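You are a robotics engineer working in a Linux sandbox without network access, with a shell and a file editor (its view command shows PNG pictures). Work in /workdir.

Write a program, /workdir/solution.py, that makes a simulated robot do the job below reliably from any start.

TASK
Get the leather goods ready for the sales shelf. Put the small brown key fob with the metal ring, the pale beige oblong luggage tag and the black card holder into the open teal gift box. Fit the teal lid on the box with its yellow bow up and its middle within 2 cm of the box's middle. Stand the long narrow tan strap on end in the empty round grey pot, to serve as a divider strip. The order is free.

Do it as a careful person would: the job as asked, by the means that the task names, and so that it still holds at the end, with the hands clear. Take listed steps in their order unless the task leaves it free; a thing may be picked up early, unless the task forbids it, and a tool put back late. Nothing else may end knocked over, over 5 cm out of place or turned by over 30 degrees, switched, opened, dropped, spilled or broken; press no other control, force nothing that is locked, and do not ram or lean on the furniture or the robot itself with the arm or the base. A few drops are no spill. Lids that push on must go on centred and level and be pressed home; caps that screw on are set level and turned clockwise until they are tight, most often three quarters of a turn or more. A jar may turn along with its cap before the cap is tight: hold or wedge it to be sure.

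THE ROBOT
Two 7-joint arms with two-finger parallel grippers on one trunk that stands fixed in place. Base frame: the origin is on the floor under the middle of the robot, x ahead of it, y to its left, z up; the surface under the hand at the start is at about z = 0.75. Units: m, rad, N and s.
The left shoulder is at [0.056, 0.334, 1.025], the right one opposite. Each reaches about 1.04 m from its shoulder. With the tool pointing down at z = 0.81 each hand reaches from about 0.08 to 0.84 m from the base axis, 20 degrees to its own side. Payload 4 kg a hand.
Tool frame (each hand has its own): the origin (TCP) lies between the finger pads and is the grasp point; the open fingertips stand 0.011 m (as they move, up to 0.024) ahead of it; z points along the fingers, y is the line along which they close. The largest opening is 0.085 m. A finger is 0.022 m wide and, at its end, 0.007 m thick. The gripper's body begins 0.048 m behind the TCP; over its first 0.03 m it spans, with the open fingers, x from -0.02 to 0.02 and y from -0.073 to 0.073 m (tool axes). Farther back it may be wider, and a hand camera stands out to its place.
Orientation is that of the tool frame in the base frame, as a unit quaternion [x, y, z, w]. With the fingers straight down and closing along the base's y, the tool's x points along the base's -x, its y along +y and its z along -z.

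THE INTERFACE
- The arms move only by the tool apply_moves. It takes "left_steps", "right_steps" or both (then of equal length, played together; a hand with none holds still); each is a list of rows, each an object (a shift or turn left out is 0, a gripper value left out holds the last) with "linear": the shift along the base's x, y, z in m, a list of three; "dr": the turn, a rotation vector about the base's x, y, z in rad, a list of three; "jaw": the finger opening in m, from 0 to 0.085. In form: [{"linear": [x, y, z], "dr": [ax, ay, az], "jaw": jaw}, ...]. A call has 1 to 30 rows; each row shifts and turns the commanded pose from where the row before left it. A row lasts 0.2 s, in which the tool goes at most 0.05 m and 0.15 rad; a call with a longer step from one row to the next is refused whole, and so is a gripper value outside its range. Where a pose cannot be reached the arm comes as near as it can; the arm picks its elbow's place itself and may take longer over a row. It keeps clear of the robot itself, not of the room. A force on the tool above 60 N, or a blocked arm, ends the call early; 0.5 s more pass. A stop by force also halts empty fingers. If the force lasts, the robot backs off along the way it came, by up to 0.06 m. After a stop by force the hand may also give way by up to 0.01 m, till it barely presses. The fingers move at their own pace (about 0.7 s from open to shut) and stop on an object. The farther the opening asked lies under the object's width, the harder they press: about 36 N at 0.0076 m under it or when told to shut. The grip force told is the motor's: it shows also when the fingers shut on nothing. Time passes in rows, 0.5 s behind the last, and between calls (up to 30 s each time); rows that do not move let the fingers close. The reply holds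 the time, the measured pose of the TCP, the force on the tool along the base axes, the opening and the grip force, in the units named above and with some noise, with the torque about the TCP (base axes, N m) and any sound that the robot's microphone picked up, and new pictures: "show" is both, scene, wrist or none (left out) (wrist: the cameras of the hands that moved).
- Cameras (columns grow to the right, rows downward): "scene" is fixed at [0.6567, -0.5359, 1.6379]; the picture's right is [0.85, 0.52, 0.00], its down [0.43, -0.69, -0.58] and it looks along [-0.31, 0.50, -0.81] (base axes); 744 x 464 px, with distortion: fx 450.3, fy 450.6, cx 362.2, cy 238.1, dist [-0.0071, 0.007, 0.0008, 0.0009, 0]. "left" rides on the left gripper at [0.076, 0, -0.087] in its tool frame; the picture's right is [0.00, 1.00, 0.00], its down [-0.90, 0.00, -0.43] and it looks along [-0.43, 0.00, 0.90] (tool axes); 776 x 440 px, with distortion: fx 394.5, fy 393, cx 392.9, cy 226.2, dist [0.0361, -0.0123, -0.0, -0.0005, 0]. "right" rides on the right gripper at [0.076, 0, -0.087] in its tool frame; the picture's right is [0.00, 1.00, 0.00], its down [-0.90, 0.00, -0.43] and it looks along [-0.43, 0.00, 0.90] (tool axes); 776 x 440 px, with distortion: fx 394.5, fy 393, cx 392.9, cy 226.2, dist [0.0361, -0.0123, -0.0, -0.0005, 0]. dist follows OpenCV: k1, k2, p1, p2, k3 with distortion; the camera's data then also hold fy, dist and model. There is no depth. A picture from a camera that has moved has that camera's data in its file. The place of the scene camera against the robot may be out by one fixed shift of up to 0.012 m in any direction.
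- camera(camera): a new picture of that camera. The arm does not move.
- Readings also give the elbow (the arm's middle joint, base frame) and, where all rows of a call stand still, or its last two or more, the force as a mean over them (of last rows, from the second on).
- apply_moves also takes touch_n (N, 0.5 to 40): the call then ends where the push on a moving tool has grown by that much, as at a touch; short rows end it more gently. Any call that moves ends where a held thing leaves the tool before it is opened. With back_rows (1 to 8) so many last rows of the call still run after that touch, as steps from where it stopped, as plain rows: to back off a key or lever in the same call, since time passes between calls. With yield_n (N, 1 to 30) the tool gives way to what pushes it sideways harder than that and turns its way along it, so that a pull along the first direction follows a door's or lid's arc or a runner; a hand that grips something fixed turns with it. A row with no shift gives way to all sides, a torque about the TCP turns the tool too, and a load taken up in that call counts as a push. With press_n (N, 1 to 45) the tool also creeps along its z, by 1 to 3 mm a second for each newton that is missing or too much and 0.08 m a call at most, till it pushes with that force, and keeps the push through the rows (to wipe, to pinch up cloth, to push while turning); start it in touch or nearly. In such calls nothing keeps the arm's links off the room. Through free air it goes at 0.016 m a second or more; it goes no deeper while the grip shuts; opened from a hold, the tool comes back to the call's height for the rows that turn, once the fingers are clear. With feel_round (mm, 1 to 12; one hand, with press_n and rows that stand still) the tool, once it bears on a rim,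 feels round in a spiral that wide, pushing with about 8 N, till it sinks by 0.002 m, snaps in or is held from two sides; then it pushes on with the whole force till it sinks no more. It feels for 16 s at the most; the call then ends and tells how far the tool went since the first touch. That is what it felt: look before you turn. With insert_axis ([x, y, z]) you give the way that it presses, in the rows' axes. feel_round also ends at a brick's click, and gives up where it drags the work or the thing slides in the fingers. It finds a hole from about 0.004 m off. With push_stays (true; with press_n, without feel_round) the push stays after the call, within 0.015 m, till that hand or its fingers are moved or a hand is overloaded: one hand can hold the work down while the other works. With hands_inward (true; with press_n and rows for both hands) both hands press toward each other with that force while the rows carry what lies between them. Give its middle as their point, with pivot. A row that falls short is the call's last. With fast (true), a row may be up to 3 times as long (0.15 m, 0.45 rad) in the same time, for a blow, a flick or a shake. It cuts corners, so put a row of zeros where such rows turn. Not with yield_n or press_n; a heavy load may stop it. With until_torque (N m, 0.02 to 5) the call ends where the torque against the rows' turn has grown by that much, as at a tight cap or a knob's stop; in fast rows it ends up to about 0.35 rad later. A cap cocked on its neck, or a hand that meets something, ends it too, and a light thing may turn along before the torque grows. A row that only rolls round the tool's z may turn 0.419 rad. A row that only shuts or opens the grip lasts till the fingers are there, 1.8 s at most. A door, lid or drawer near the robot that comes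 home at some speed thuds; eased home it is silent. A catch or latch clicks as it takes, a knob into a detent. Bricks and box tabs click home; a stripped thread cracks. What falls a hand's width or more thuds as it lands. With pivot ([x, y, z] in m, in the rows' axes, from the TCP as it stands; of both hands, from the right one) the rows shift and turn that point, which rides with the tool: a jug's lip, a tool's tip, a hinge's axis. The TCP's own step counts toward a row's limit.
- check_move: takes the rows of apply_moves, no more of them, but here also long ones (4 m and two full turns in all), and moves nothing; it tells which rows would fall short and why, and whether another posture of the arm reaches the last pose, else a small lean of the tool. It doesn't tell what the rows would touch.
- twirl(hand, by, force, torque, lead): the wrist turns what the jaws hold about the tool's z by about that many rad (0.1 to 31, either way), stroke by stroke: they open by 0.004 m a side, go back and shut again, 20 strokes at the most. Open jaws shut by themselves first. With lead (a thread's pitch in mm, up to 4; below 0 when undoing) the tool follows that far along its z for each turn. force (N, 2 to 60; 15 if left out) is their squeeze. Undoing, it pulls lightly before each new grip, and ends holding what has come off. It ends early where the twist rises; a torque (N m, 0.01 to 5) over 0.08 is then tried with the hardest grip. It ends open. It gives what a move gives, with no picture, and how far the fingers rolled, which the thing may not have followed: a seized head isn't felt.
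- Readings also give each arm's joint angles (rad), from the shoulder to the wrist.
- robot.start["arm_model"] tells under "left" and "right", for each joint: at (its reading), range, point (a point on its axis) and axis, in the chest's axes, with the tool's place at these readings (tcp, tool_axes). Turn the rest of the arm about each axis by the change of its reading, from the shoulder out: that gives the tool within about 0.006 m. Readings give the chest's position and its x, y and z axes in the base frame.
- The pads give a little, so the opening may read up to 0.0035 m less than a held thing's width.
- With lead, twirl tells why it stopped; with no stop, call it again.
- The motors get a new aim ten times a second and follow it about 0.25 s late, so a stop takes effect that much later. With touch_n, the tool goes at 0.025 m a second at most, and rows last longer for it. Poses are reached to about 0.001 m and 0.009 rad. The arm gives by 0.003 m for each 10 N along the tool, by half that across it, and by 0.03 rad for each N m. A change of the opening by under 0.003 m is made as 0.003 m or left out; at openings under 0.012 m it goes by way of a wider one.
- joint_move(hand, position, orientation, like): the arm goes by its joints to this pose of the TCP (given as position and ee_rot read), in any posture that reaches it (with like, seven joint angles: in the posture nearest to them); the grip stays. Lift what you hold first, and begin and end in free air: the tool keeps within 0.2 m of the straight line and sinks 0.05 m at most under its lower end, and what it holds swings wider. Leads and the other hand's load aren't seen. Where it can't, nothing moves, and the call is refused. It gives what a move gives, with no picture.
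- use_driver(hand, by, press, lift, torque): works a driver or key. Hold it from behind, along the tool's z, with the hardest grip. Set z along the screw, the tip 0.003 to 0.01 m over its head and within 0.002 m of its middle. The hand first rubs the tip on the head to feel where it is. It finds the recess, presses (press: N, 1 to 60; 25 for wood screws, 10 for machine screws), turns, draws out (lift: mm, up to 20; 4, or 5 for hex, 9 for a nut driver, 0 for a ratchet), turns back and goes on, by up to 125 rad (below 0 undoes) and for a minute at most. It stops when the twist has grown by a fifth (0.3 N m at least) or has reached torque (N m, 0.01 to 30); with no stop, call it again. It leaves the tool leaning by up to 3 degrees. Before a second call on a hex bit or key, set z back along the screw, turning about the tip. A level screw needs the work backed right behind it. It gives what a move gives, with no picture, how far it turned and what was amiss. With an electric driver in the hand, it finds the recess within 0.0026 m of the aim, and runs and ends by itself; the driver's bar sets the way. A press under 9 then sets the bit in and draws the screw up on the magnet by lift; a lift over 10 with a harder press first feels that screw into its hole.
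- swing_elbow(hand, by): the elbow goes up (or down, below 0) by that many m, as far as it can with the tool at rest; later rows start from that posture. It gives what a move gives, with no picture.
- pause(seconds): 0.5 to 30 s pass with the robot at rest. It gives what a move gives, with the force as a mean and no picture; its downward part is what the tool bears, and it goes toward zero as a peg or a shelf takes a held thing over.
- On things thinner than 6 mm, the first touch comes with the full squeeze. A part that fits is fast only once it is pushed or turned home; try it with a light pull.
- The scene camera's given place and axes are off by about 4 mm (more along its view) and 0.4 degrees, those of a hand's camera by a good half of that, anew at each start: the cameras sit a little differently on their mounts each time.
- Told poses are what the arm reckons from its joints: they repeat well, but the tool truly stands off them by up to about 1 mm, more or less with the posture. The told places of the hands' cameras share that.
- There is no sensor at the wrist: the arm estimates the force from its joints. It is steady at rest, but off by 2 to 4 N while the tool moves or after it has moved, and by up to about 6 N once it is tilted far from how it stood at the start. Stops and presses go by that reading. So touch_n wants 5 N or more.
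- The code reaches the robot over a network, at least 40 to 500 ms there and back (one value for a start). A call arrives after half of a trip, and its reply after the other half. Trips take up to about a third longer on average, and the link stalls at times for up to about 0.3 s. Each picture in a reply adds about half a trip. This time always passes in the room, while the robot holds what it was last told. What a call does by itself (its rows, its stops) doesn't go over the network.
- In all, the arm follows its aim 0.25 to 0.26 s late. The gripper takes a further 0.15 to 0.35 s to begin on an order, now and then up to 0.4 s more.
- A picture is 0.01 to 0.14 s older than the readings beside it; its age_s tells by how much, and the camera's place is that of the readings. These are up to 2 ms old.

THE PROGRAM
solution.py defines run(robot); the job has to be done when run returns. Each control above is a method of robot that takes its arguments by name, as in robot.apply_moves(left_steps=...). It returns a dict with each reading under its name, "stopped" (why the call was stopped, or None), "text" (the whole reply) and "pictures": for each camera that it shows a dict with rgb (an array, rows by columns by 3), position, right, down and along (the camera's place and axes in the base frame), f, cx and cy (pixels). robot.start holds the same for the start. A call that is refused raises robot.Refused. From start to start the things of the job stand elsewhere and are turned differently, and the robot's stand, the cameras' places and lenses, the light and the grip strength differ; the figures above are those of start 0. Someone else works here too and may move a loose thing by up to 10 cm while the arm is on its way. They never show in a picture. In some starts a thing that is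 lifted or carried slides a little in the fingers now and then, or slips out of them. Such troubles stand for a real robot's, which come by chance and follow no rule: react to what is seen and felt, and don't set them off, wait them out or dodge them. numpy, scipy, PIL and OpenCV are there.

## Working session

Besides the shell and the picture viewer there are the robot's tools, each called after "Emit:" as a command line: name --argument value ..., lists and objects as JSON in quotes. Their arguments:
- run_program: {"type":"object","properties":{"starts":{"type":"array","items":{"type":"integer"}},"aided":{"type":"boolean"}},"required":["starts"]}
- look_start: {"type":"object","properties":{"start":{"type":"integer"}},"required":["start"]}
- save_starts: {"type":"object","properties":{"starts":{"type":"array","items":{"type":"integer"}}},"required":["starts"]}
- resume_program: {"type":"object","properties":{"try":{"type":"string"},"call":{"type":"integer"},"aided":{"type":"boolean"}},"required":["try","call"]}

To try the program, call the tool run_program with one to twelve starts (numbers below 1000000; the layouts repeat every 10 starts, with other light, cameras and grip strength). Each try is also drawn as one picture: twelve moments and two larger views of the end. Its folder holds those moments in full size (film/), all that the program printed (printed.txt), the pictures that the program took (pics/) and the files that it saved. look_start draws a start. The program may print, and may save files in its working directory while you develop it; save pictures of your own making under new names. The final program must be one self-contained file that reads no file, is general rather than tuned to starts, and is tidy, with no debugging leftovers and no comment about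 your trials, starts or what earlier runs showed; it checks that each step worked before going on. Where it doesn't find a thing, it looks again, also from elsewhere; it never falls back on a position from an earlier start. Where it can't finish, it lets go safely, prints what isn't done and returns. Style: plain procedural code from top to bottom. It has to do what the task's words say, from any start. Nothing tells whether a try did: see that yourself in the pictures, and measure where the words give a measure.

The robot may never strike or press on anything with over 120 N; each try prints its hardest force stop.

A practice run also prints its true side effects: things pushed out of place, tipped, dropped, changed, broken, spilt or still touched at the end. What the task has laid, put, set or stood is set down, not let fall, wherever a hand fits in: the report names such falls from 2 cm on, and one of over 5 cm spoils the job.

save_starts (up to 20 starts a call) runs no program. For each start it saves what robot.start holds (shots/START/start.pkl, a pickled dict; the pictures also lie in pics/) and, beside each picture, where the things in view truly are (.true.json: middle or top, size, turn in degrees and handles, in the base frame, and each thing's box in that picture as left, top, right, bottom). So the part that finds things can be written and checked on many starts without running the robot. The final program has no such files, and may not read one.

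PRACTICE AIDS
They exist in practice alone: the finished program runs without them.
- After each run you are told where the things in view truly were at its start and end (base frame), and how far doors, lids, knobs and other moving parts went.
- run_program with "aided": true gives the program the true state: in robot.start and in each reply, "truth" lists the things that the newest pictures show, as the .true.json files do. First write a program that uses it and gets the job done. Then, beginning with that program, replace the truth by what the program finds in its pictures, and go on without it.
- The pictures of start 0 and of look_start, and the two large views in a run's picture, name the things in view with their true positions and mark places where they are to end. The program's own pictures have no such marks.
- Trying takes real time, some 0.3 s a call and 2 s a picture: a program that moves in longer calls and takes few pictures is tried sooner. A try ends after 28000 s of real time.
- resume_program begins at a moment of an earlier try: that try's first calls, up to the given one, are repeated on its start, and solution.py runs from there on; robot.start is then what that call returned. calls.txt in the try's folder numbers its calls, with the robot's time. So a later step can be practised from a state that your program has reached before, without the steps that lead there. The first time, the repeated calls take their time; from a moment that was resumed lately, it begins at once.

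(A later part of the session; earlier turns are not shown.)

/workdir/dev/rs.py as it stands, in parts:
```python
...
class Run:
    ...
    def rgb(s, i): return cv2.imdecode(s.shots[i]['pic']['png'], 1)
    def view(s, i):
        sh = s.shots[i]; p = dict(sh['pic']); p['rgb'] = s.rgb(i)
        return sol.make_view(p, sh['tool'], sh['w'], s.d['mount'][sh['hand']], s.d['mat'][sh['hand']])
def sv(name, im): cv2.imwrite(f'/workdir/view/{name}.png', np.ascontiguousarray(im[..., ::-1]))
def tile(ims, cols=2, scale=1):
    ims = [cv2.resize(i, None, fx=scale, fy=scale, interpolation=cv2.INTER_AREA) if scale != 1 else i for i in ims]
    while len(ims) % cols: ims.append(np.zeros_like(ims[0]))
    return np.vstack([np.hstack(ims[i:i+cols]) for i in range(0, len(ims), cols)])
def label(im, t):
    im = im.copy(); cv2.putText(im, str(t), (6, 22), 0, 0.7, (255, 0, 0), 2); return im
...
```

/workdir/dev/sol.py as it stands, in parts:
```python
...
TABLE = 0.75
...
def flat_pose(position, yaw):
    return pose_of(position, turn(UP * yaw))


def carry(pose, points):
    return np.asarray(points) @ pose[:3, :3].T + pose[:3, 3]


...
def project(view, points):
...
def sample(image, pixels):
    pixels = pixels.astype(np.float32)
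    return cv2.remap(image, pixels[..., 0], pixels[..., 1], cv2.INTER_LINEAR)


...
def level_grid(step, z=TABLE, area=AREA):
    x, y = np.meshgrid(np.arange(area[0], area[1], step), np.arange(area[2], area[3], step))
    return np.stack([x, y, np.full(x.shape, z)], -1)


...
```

View /workdir/view/a.png

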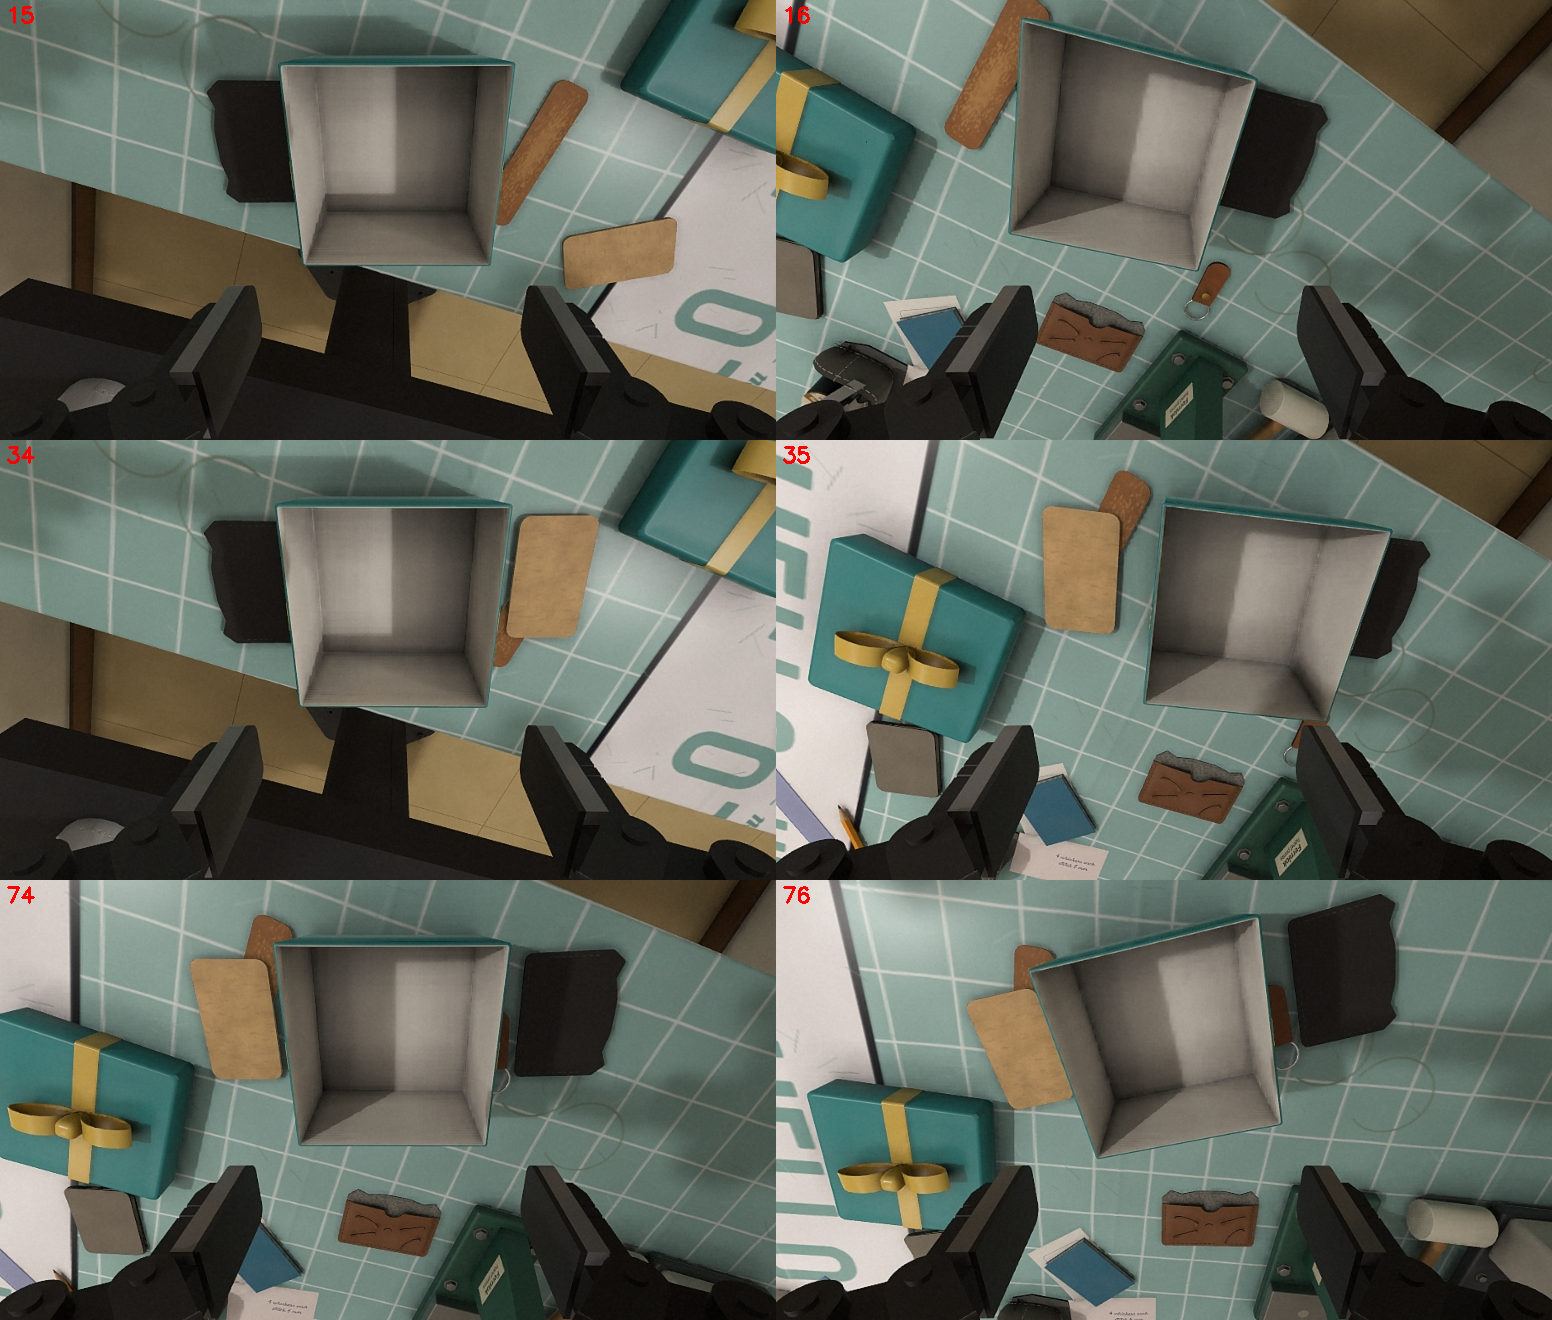

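View /workdir/view/b.png

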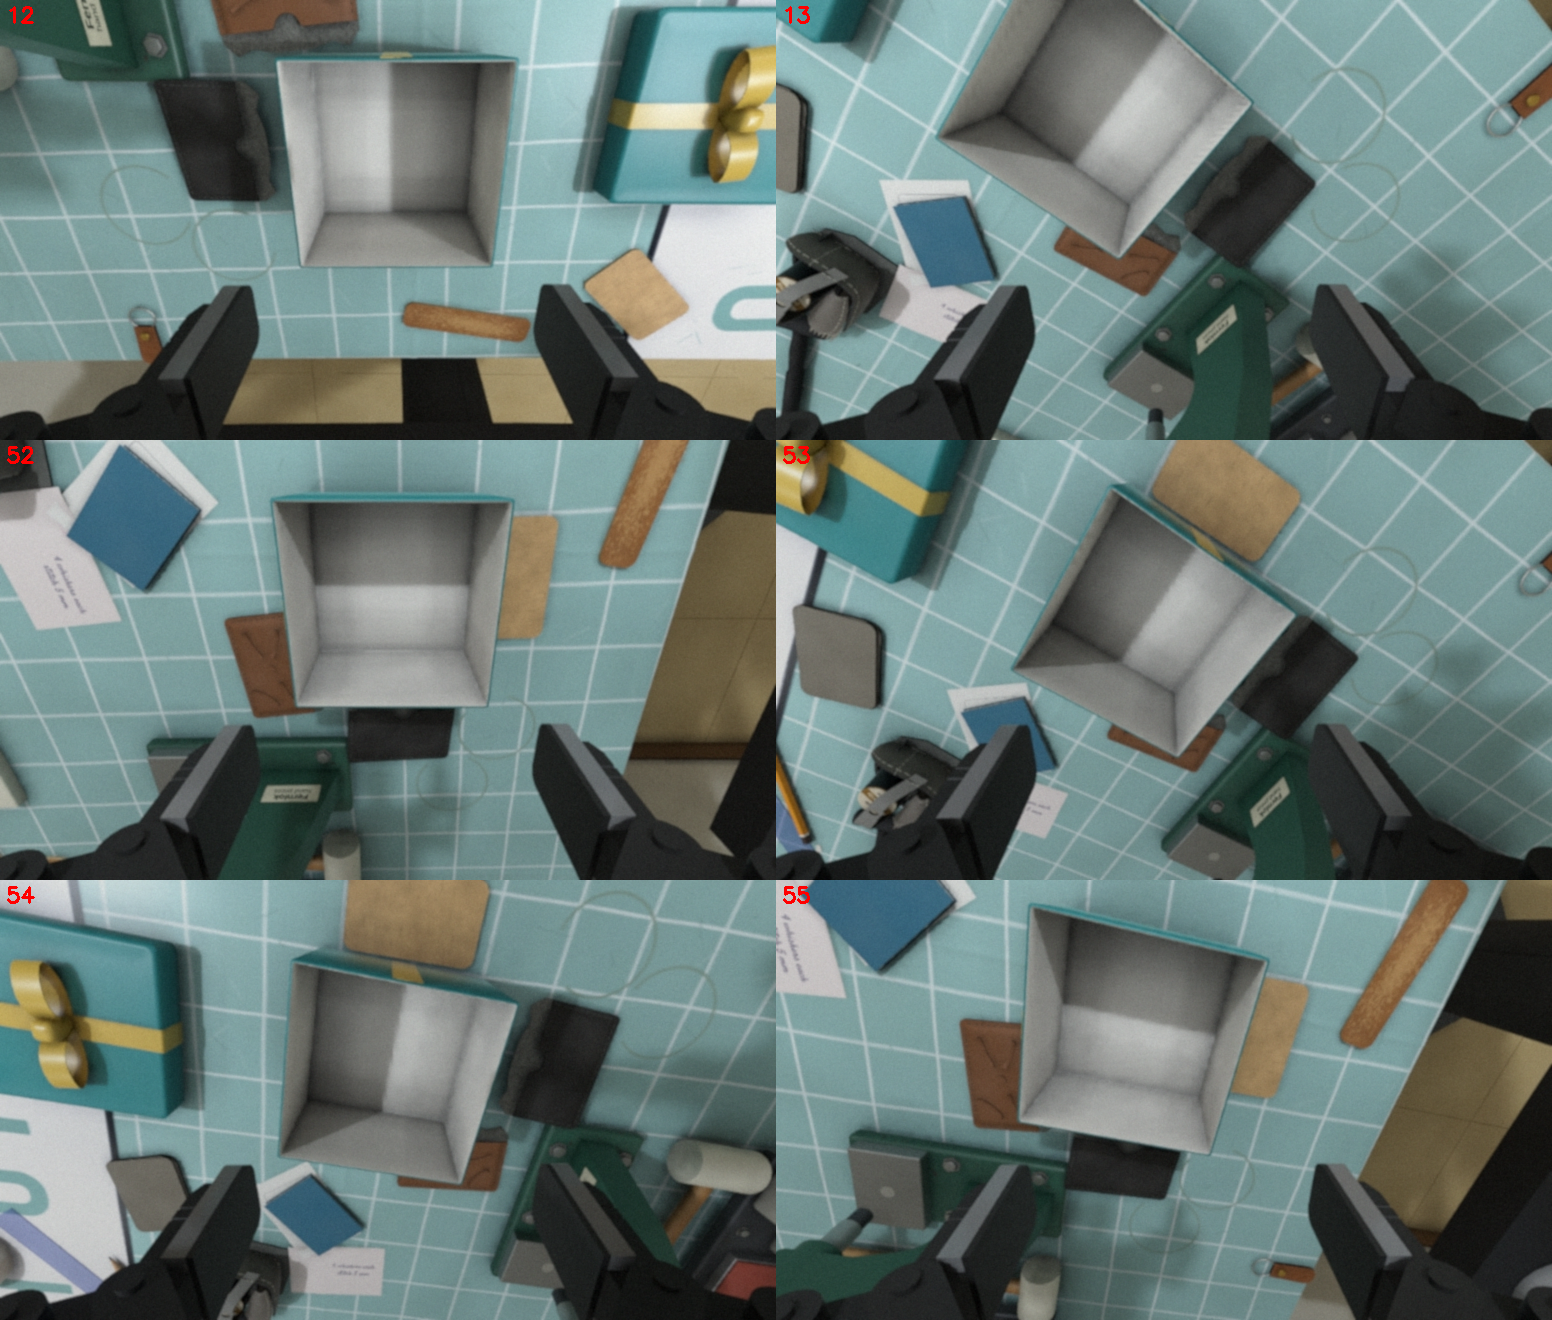

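```bash
cd /workdir; cat dev/drops.py; python dev/drops.py 016; python dev/drops.py 017
```

```text
import sys,re,glob,numpy as np
for run in sys.argv[1:]:
  for d in sorted(glob.glob(f'/workdir/runs/{run}_start*')):
    L=open(d+'/log.txt').read().split('\n'); name=None
    for i,l in enumerate(L):
        m=re.search(r'fit (card holder|luggage tag|key fob|strap|lid) ',l)
        if m: name=m[1]
        if 'left the tool' in l:
            at=np.array(l.split('[')[-1].strip(']').split(),float)
            for k in L[i:i+25]:
                m=re.search(r'TRUE %s \[([^\]]*)\] y(-?\d+) t(\d+)'%name,k)
                if m:
                    p=np.array(m[1].split(','),float); c=at[:2]+(.048*np.array([np.cos(at[3]),np.sin(at[3])])*np.cos(at[4]+.26) if name=='strap' else 0)
                    print(run,d[-1],l[:5],'%-12s'%name,'h %.2f tilt %.1f'%(at[2]-.77,at[4]),'-> moved %3.0f mm'%(1000*np.linalg.norm(p[:2]-c)),p,'t',m[3],'shot',re.search(r'shot (\d+)',k)[1]); break
            else: print(run,d[-1],l[:5],name,at[:3],'not seen')
016 0    79 card holder  h 0.11 tilt -0.0 -> moved  51 mm [0.437 0.305 0.753] t 0 shot 12
016 0   184 luggage tag  h 0.11 tilt -0.0 -> moved  12 mm [0.486 0.123 0.76 ] t 0 shot 20
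016 0   394 strap        h 0.04 tilt -0.3 -> moved  70 mm [ 0.452 -0.105  0.751] t 0 shot 39
016 1   170 luggage tag  h 0.11 tilt 0.0 -> moved  47 mm [ 0.496 -0.065  0.781] t 0 shot 20
016 1   925 key fob      h 0.12 tilt -0.0 -> moved  30 mm [0.475 0.251 0.753] t 0 shot 155
016 4   138 luggage tag  h 0.11 tilt 0.0 -> moved 160 mm [ 0.405 -0.031  0.867] t 0 shot 21
016 5   189 key fob      h 0.12 tilt 0.0 -> moved  74 mm [0.537 0.215 0.753] t 0 shot 22
016 5  1025 lid          h 0.26 tilt -0.0 -> moved  50 mm [ 0.436 -0.095  0.776] t 0 shot 111
016 7    78 card holder  h 0.10 tilt 0.0 -> moved   7 mm [0.586 0.104 0.757] t 0 shot 13
016 7   131 luggage tag  h 0.11 tilt 0.0 -> moved  59 mm [ 0.544 -0.116  0.751] t 0 shot 19
016 7   171 luggage tag  h 0.11 tilt 0.0 -> moved  40 mm [0.573 0.004 0.751] t 0 shot 22
016 7   244 luggage tag  h 0.11 tilt -0.0 -> moved  40 mm [0.572 0.04  0.848] t 0 shot 28
016 8    68 card holder  h 0.19 tilt 0.0 -> moved  13 mm [0.331 0.039 0.756] t 177 shot 13
017 0   100 card holder  h 0.12 tilt 0.0 -> moved   9 mm [0.487 0.104 0.757] t 0 shot 15
017 0   162 luggage tag  h 0.11 tilt -0.0 -> moved  25 mm [ 0.466 -0.096  0.751] t 0 shot 20
017 1    87 card holder  h 0.12 tilt -0.0 -> moved  40 mm [0.445 0.363 0.753] t 0 shot 13
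017 1   201 luggage tag  h 0.11 tilt -0.0 -> moved  41 mm [0.65  0.043 0.752] t 0 shot 21
017 1   334 luggage tag  h 0.11 tilt -0.0 -> moved  34 mm [0.638 0.041 0.751] t 0 shot 30
017 1   414 luggage tag  h 0.11 tilt -0.0 -> moved   1 mm [0.52  0.078 0.761] t 3 shot 36
017 3    79 card holder  h 0.08 tilt 0.0 -> moved   5 mm [0.54  0.153 0.757] t 0 shot 13
017 5    71 card holder  h 0.12 tilt 0.0 -> moved   7 mm [0.536 0.105 0.757] t 0 shot 12
017 6    84 card holder  h 0.12 tilt 0.0 -> moved  17 mm [0.377 0.156 0.753] t 0 shot 12
017 6   120 card holder  h 0.12 tilt -0.0 -> moved  75 mm [0.376 0.086 0.753] t 0 shot 14
017 6   280 luggage tag  h 0.11 tilt -0.0 -> moved  56 mm [ 0.408 -0.28   0.751] t 0 shot 27
017 6   325 luggage tag  h 0.11 tilt -0.0 -> moved  45 mm [ 0.371 -0.083  0.754] t 2 shot 30
017 6   411 luggage tag  h 0.11 tilt -0.0 -> moved  10 mm [0.503 0.056 0.761] t 3 shot 35
017 6   573 strap        h 0.04 tilt -0.3 -> moved  68 mm [ 0.505 -0.203  0.751] t 0 shot 47
017 9   126 luggage tag  h 0.12 tilt 0.0 -> moved  39 mm [ 0.434 -0.273  0.751] t 0 shot 16
017 9   208 luggage tag  h 0.11 tilt 0.0 -> moved  42 mm [0.418 0.028 0.754] t 2 shot 21
```

```bash
cd /workdir; awk '$1>=492 && $1<=745' runs/018_start110/log.txt | grep -v "sight \(box\|lid\|pot\)" | cut -c1-230 | sed 's/ J \[[^]]*\]//' | head -110
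```

```text
  492   = take  key fob box -> left
  492   > bring
  499    INJECT key fob wall 0.107 [0.4456 0.2103 0.8908 0.3416 0 0] None
  499   < bring -> None
  499  < pack -> None
  499  > put_back  left
  503  < put_back -> None
  505  shot 64 left [0.4817 0.1099 0.9898 0.3416 0 0] off [0.2 0.6 -0.2] w 0.0853 TRUE key fob [0.443, 0.22, 0.759] y-158 t3
  505  = lies_in_box  key fob -> False
  505  > pack  key fob
  509   = choose_grasp  left key fob -> None
  513   shot 65 left [0.4716 0.1344 0.9903 0.5571 0 0] off [-0.3 -0.2 0.3] w 0.0853
  513   sight key fob (P(0.4321 0.2173 0.7500|-161.5 0.0 -0.0) 0.4901)
  513   = take  key fob box -> None
  513  < pack -> None
  517  shot 66 left [0.4812 0.1108 0.9899 0.5571 0 0] off [-0.4 1.3 -0.1] w 0.0853
  517  = lies_in_box  key fob -> False
  517  > pack  key fob
  521   = choose_grasp  left key fob -> None
  524   shot 67 left [0.4329 0.2173 0.9905 0.7059 0 0] off [0.8 0 0.5] w 0.0853
  524   sight key fob (P(0.4332 0.2143 0.7500|25.1 -0.0 -0.0) 0.4585)
  524   = choose_grasp  left key fob -> None
  524   > make_room  left key fob
  541    = lower  left [0.4323 0.2214 0.7794 1.7 0.3 0] 0.008 -> 0.006595
  547   < make_room -> None
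  547   = take  key fob box -> None
  547  < pack -> None
  551  shot 68 left [0.4799 0.1101 0.9894 1.7 0 0] off [-1.1 -0.3 -0.6] w 0.0853 TRUE key fob [0.431, 0.252, 0.759] y-157 t3 TRUE card holder [0.429, 0.246, 0.752] y-161 t177
  551  = lies_in_box  key fob -> False
  551  > pack  key fob
  555   = choose_grasp  left key fob -> [0.4198 0.2467 0.7731 0.4379 -0 0]
  559   shot 69 left [0.4203 0.2454 0.99 0.4379 0 0] off [0.5 -1.3 0] w 0.0853
  559   sight key fob (P(0.4225 0.2461 0.7500|25.5 -0.0 -0.0) 0.531)
  559   = choose_grasp  left key fob -> [0.4225 0.2461 0.7731 0.4457 -0 0]
  574   = lower  left [0.4225 0.2461 0.7731 0.4457 -0 0] 0.006 -> 0.006375
  576   shot 70 left [0.4218 0.2468 0.7795 0.4457 -0 0] off [-0.7 0.7 0] w 0.0369 TRUE key fob [0.43, 0.252, 0.76] y-157 t0 TRUE card holder [0.429, 0.246, 0.753] y-161 t180
  576   fit key fob (P(0.4233 0.2493 0.7500|20.0 -0.0 0.0) 0.5731 1)
  579   = holds  left key fob -> False
  579   = holds  left key fob -> False
  579   > put_back  left
  584   < put_back -> None
  584   = take  key fob box -> None
  584  < pack -> None
  587  shot 71 left [0.4806 0.1127 0.9937 0.4457 0 0] off [-0.5 1.5 3.7] w 0.0853 TRUE key fob [0.436, 0.261, 0.76] y-150 t3 TRUE card holder [0.429, 0.248, 0.752] y-159 t177
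  587  = lies_in_box  key fob -> False
  587  > pack  key fob
  590   = choose_grasp  left key fob -> [0.4237 0.2485 0.7731 0.3493 -0 -0]
  595   shot 72 left [0.4239 0.2485 0.9905 0.3493 0 0] off [0.2 -0 0.5] w 0.0853
  595   sight key fob (P(0.4283 0.2535 0.7500|33.2 -0.0 0.0) 0.4697)
  595   = choose_grasp  left key fob -> [0.4283 0.2535 0.7731 0.5792 -0 -0]
  609   = lower  left [0.4283 0.2535 0.7731 0.5792 -0 -0] 0.006 -> 0.006575
  610   shot 73 left [0.4288 0.2533 0.7798 0.5792 -0 -0] off [0.5 -0.2 0.1] w 0.0369 TRUE key fob [0.436, 0.261, 0.76] y-150 t0 TRUE card holder [0.429, 0.248, 0.753] y-159 t180
  610   fit key fob (P(0.4306 0.2560 0.7500|33.5 -0.0 0.0) 0.554 1)
  614   = take  key fob box -> left
  614   > bring
  620    INJECT key fob wall 0.081 [0.4543 0.1867 0.8956 0.342 0 0] None
  620   < bring -> None
  620  < pack -> None
  620  > put_back  left
  624  < put_back -> None
  627  shot 74 left [0.4817 0.1104 0.9897 0.342 0 0] off [0.2 0.1 -0.3] w 0.0849 TRUE key fob [0.48, 0.202, 0.754] y-155 t175 TRUE card holder [0.432, 0.243, 0.752] y-158 t177
  627  = lies_in_box  key fob -> False
  627  > pack  key fob
  631   = choose_grasp  left key fob -> None
  635   shot 75 left [0.4831 0.1124 0.9908 0.5246 0 0] off [0.2 0.1 0.8] w 0.0849
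  635   > search  key fob
  640    shot 76 left [0.4827 0.1118 0.9895 0.1246 0 0] off [-0.2 -0.5 -0.5] w 0.0849
  646    shot 77 left [0.4825 0.1118 0.9895 1.725 0 0] off [-0.4 -0.5 -0.5] w 0.0849
  651    shot 78 left [0.483 0.112 0.9896 3.325 0 0] off [0.1 -0.3 -0.4] w 0.0849
  657    shot 79 left [0.4823 0.1121 0.9897 4.925 0 0] off [-0.6 -0.2 -0.3] w 0.0849
  657    sight key fob (P(0.4689 0.1953 0.7500|25.7 0.0 0.0) 0.8913)
  657   < search -> True
  657   = take  key fob box -> None
  657  < pack -> None
  660  shot 80 left [0.4819 0.1094 0.9899 4.925 0 0] off [0.3 0 -0.1] w 0.0849
  660  = lies_in_box  key fob -> False
  660  > pack  key fob
  668   = choose_grasp  left key fob -> None
  672   shot 81 left [0.4681 0.1963 0.9887 0.6818 0 0] off [-0.8 1 -1.3] w 0.0849
  672   sight key fob (P(0.4701 0.1966 0.7500|25.4 0.0 0.0) 1)
  672   = choose_grasp  left key fob -> None
  672   > make_room  left key fob
  688    = lower  left [0.4693 0.2037 0.7794 1.685 0.3 0] 0.008 -> 0.001895
  696   < make_room -> None
  696   = take  key fob box -> None
  696  < pack -> None
  696  > pack  key fob
  697   = choose_grasp  left key fob -> [0.4433 0.2613 0.7731 0.443 0 -0]
  702   shot 82 left [0.4434 0.2599 0.9895 0.443 0 0] off [0.1 -1.4 -0.5] w 0.0853 TRUE card holder [0.411, 0.291, 0.752] y-153 t177
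  702   sight key fob (P(0.4710 0.1947 0.7500|23.0 0.0 0.0) 1)
  702   = take  key fob box -> None
  702  < pack -> None
  706  shot 83 left [0.4811 0.1102 0.9903 0.443 0 0] off [-0 0.2 0.3] w 0.0853
  706  = lies_in_box  key fob -> False
  706  > pack  key fob
  709   = choose_grasp  left key fob -> None
  713   shot 84 left [0.471 0.196 0.9899 0.6821 0 0] off [-0 1.3 -0.1] w 0.0853
  713   sight key fob (P(0.4707 0.1951 0.7500|23.6 0.0 0.0) 0.9783)
  713   = choose_grasp  left key fob -> None
  713   > make_room  left key fob
  728    = lower  left [0.4699 0.2022 0.7794 1.683 0.3 0] 0.008 -> 0.002395
  736   < make_room -> None
  736   = take  key fob box -> None
  736  < pack -> None
  736  > pack  key fob
  738   = choose_grasp  left key fob -> [0.4439 0.2597 0.7731 0.4121 0 -0]
  742   shot 85 left [0.444 0.2584 0.9896 0.4121 0 0] off [0.1 -1.3 -0.4] w 0.0853 TRUE key fob [0.481, 0.2, 0.754] y-157 t175 TRUE card holder [0.409, 0.295, 0.752] y-153 t177
  742   sight key fob (P(0.4710 0.1945 0.7500|22.0 0.0 0.0) 1)
  742   = take  key fob box -> None
  742  < pack -> None
```

```bash
cd /workdir/dev; cat > u1.py <<'E'
from rs import *
ims=[]
for run,ids in (('018_start110',(68,74,76,82)),('018_start117',(13,14))):
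    r=Run(run)
    for i in ids:
        T=r.shots[i]['T'].get('card holder'); 
        if not T: continue
        print(i,T)
        v=r.view(i); P=flat_pose(np.r_[T['centre'][:2],TABLE],np.radians(T['yaw']))
        g=level_grid(0.0003,0.005,(-0.075,0.075,-0.06,0.06)); im=sample(r.rgb(i),project(v,carry(P,g)))
        im=np.clip(im.astype(float)*1.8,0,255).astype(np.uint8)
        for x in np.arange(-0.07,0.071,0.01): cv2.line(im,(int((x+.075)/.0003),0),(int((x+.075)/.0003),8 if abs(x)>1e-6 else 400),(255,0,0),1)
        for y in np.arange(-0.05,0.051,0.01): cv2.line(im,(0,int((y+.06)/.0003)),(500,int((y+.06)/.0003)),(255,0,0) if abs(y)<1e-6 else (90,90,255),1)
        ims.append(label(im,i))
sv('s',tile(ims,3))
E
python u1.py
```

```text
68 {'name': 'plain card holder', 'centre': [0.429, 0.246, 0.752], 'size': [0.102, 0.075, 0.007], 'yaw': -161.0, 'tilt': 177, 'foot_top_z': [0.747, 0.758]}
74 {'name': 'plain card holder', 'centre': [0.432, 0.243, 0.752], 'size': [0.102, 0.075, 0.007], 'yaw': -158.0, 'tilt': 177, 'foot_top_z': [0.747, 0.758]}
76 {'name': 'plain card holder', 'centre': [0.432, 0.243, 0.752], 'size': [0.102, 0.075, 0.007], 'yaw': -158.0, 'tilt': 177, 'foot_top_z': [0.747, 0.758]}
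82 {'name': 'plain card holder', 'centre': [0.411, 0.291, 0.752], 'size': [0.102, 0.075, 0.007], 'yaw': -153.0, 'tilt': 177, 'foot_top_z': [0.747, 0.758]}
13 {'name': 'plain card holder', 'centre': [0.473, 0.107, 0.752], 'size': [0.102, 0.075, 0.007], 'yaw': 83.0, 'tilt': 177, 'foot_top_z': [0.747, 0.758]}
14 {'name': 'plain card holder', 'centre': [0.473, 0.107, 0.752], 'size': [0.102, 0.075, 0.007], 'yaw': 83.0, 'tilt': 177, 'foot_top_z': [0.747, 0.758]}
```

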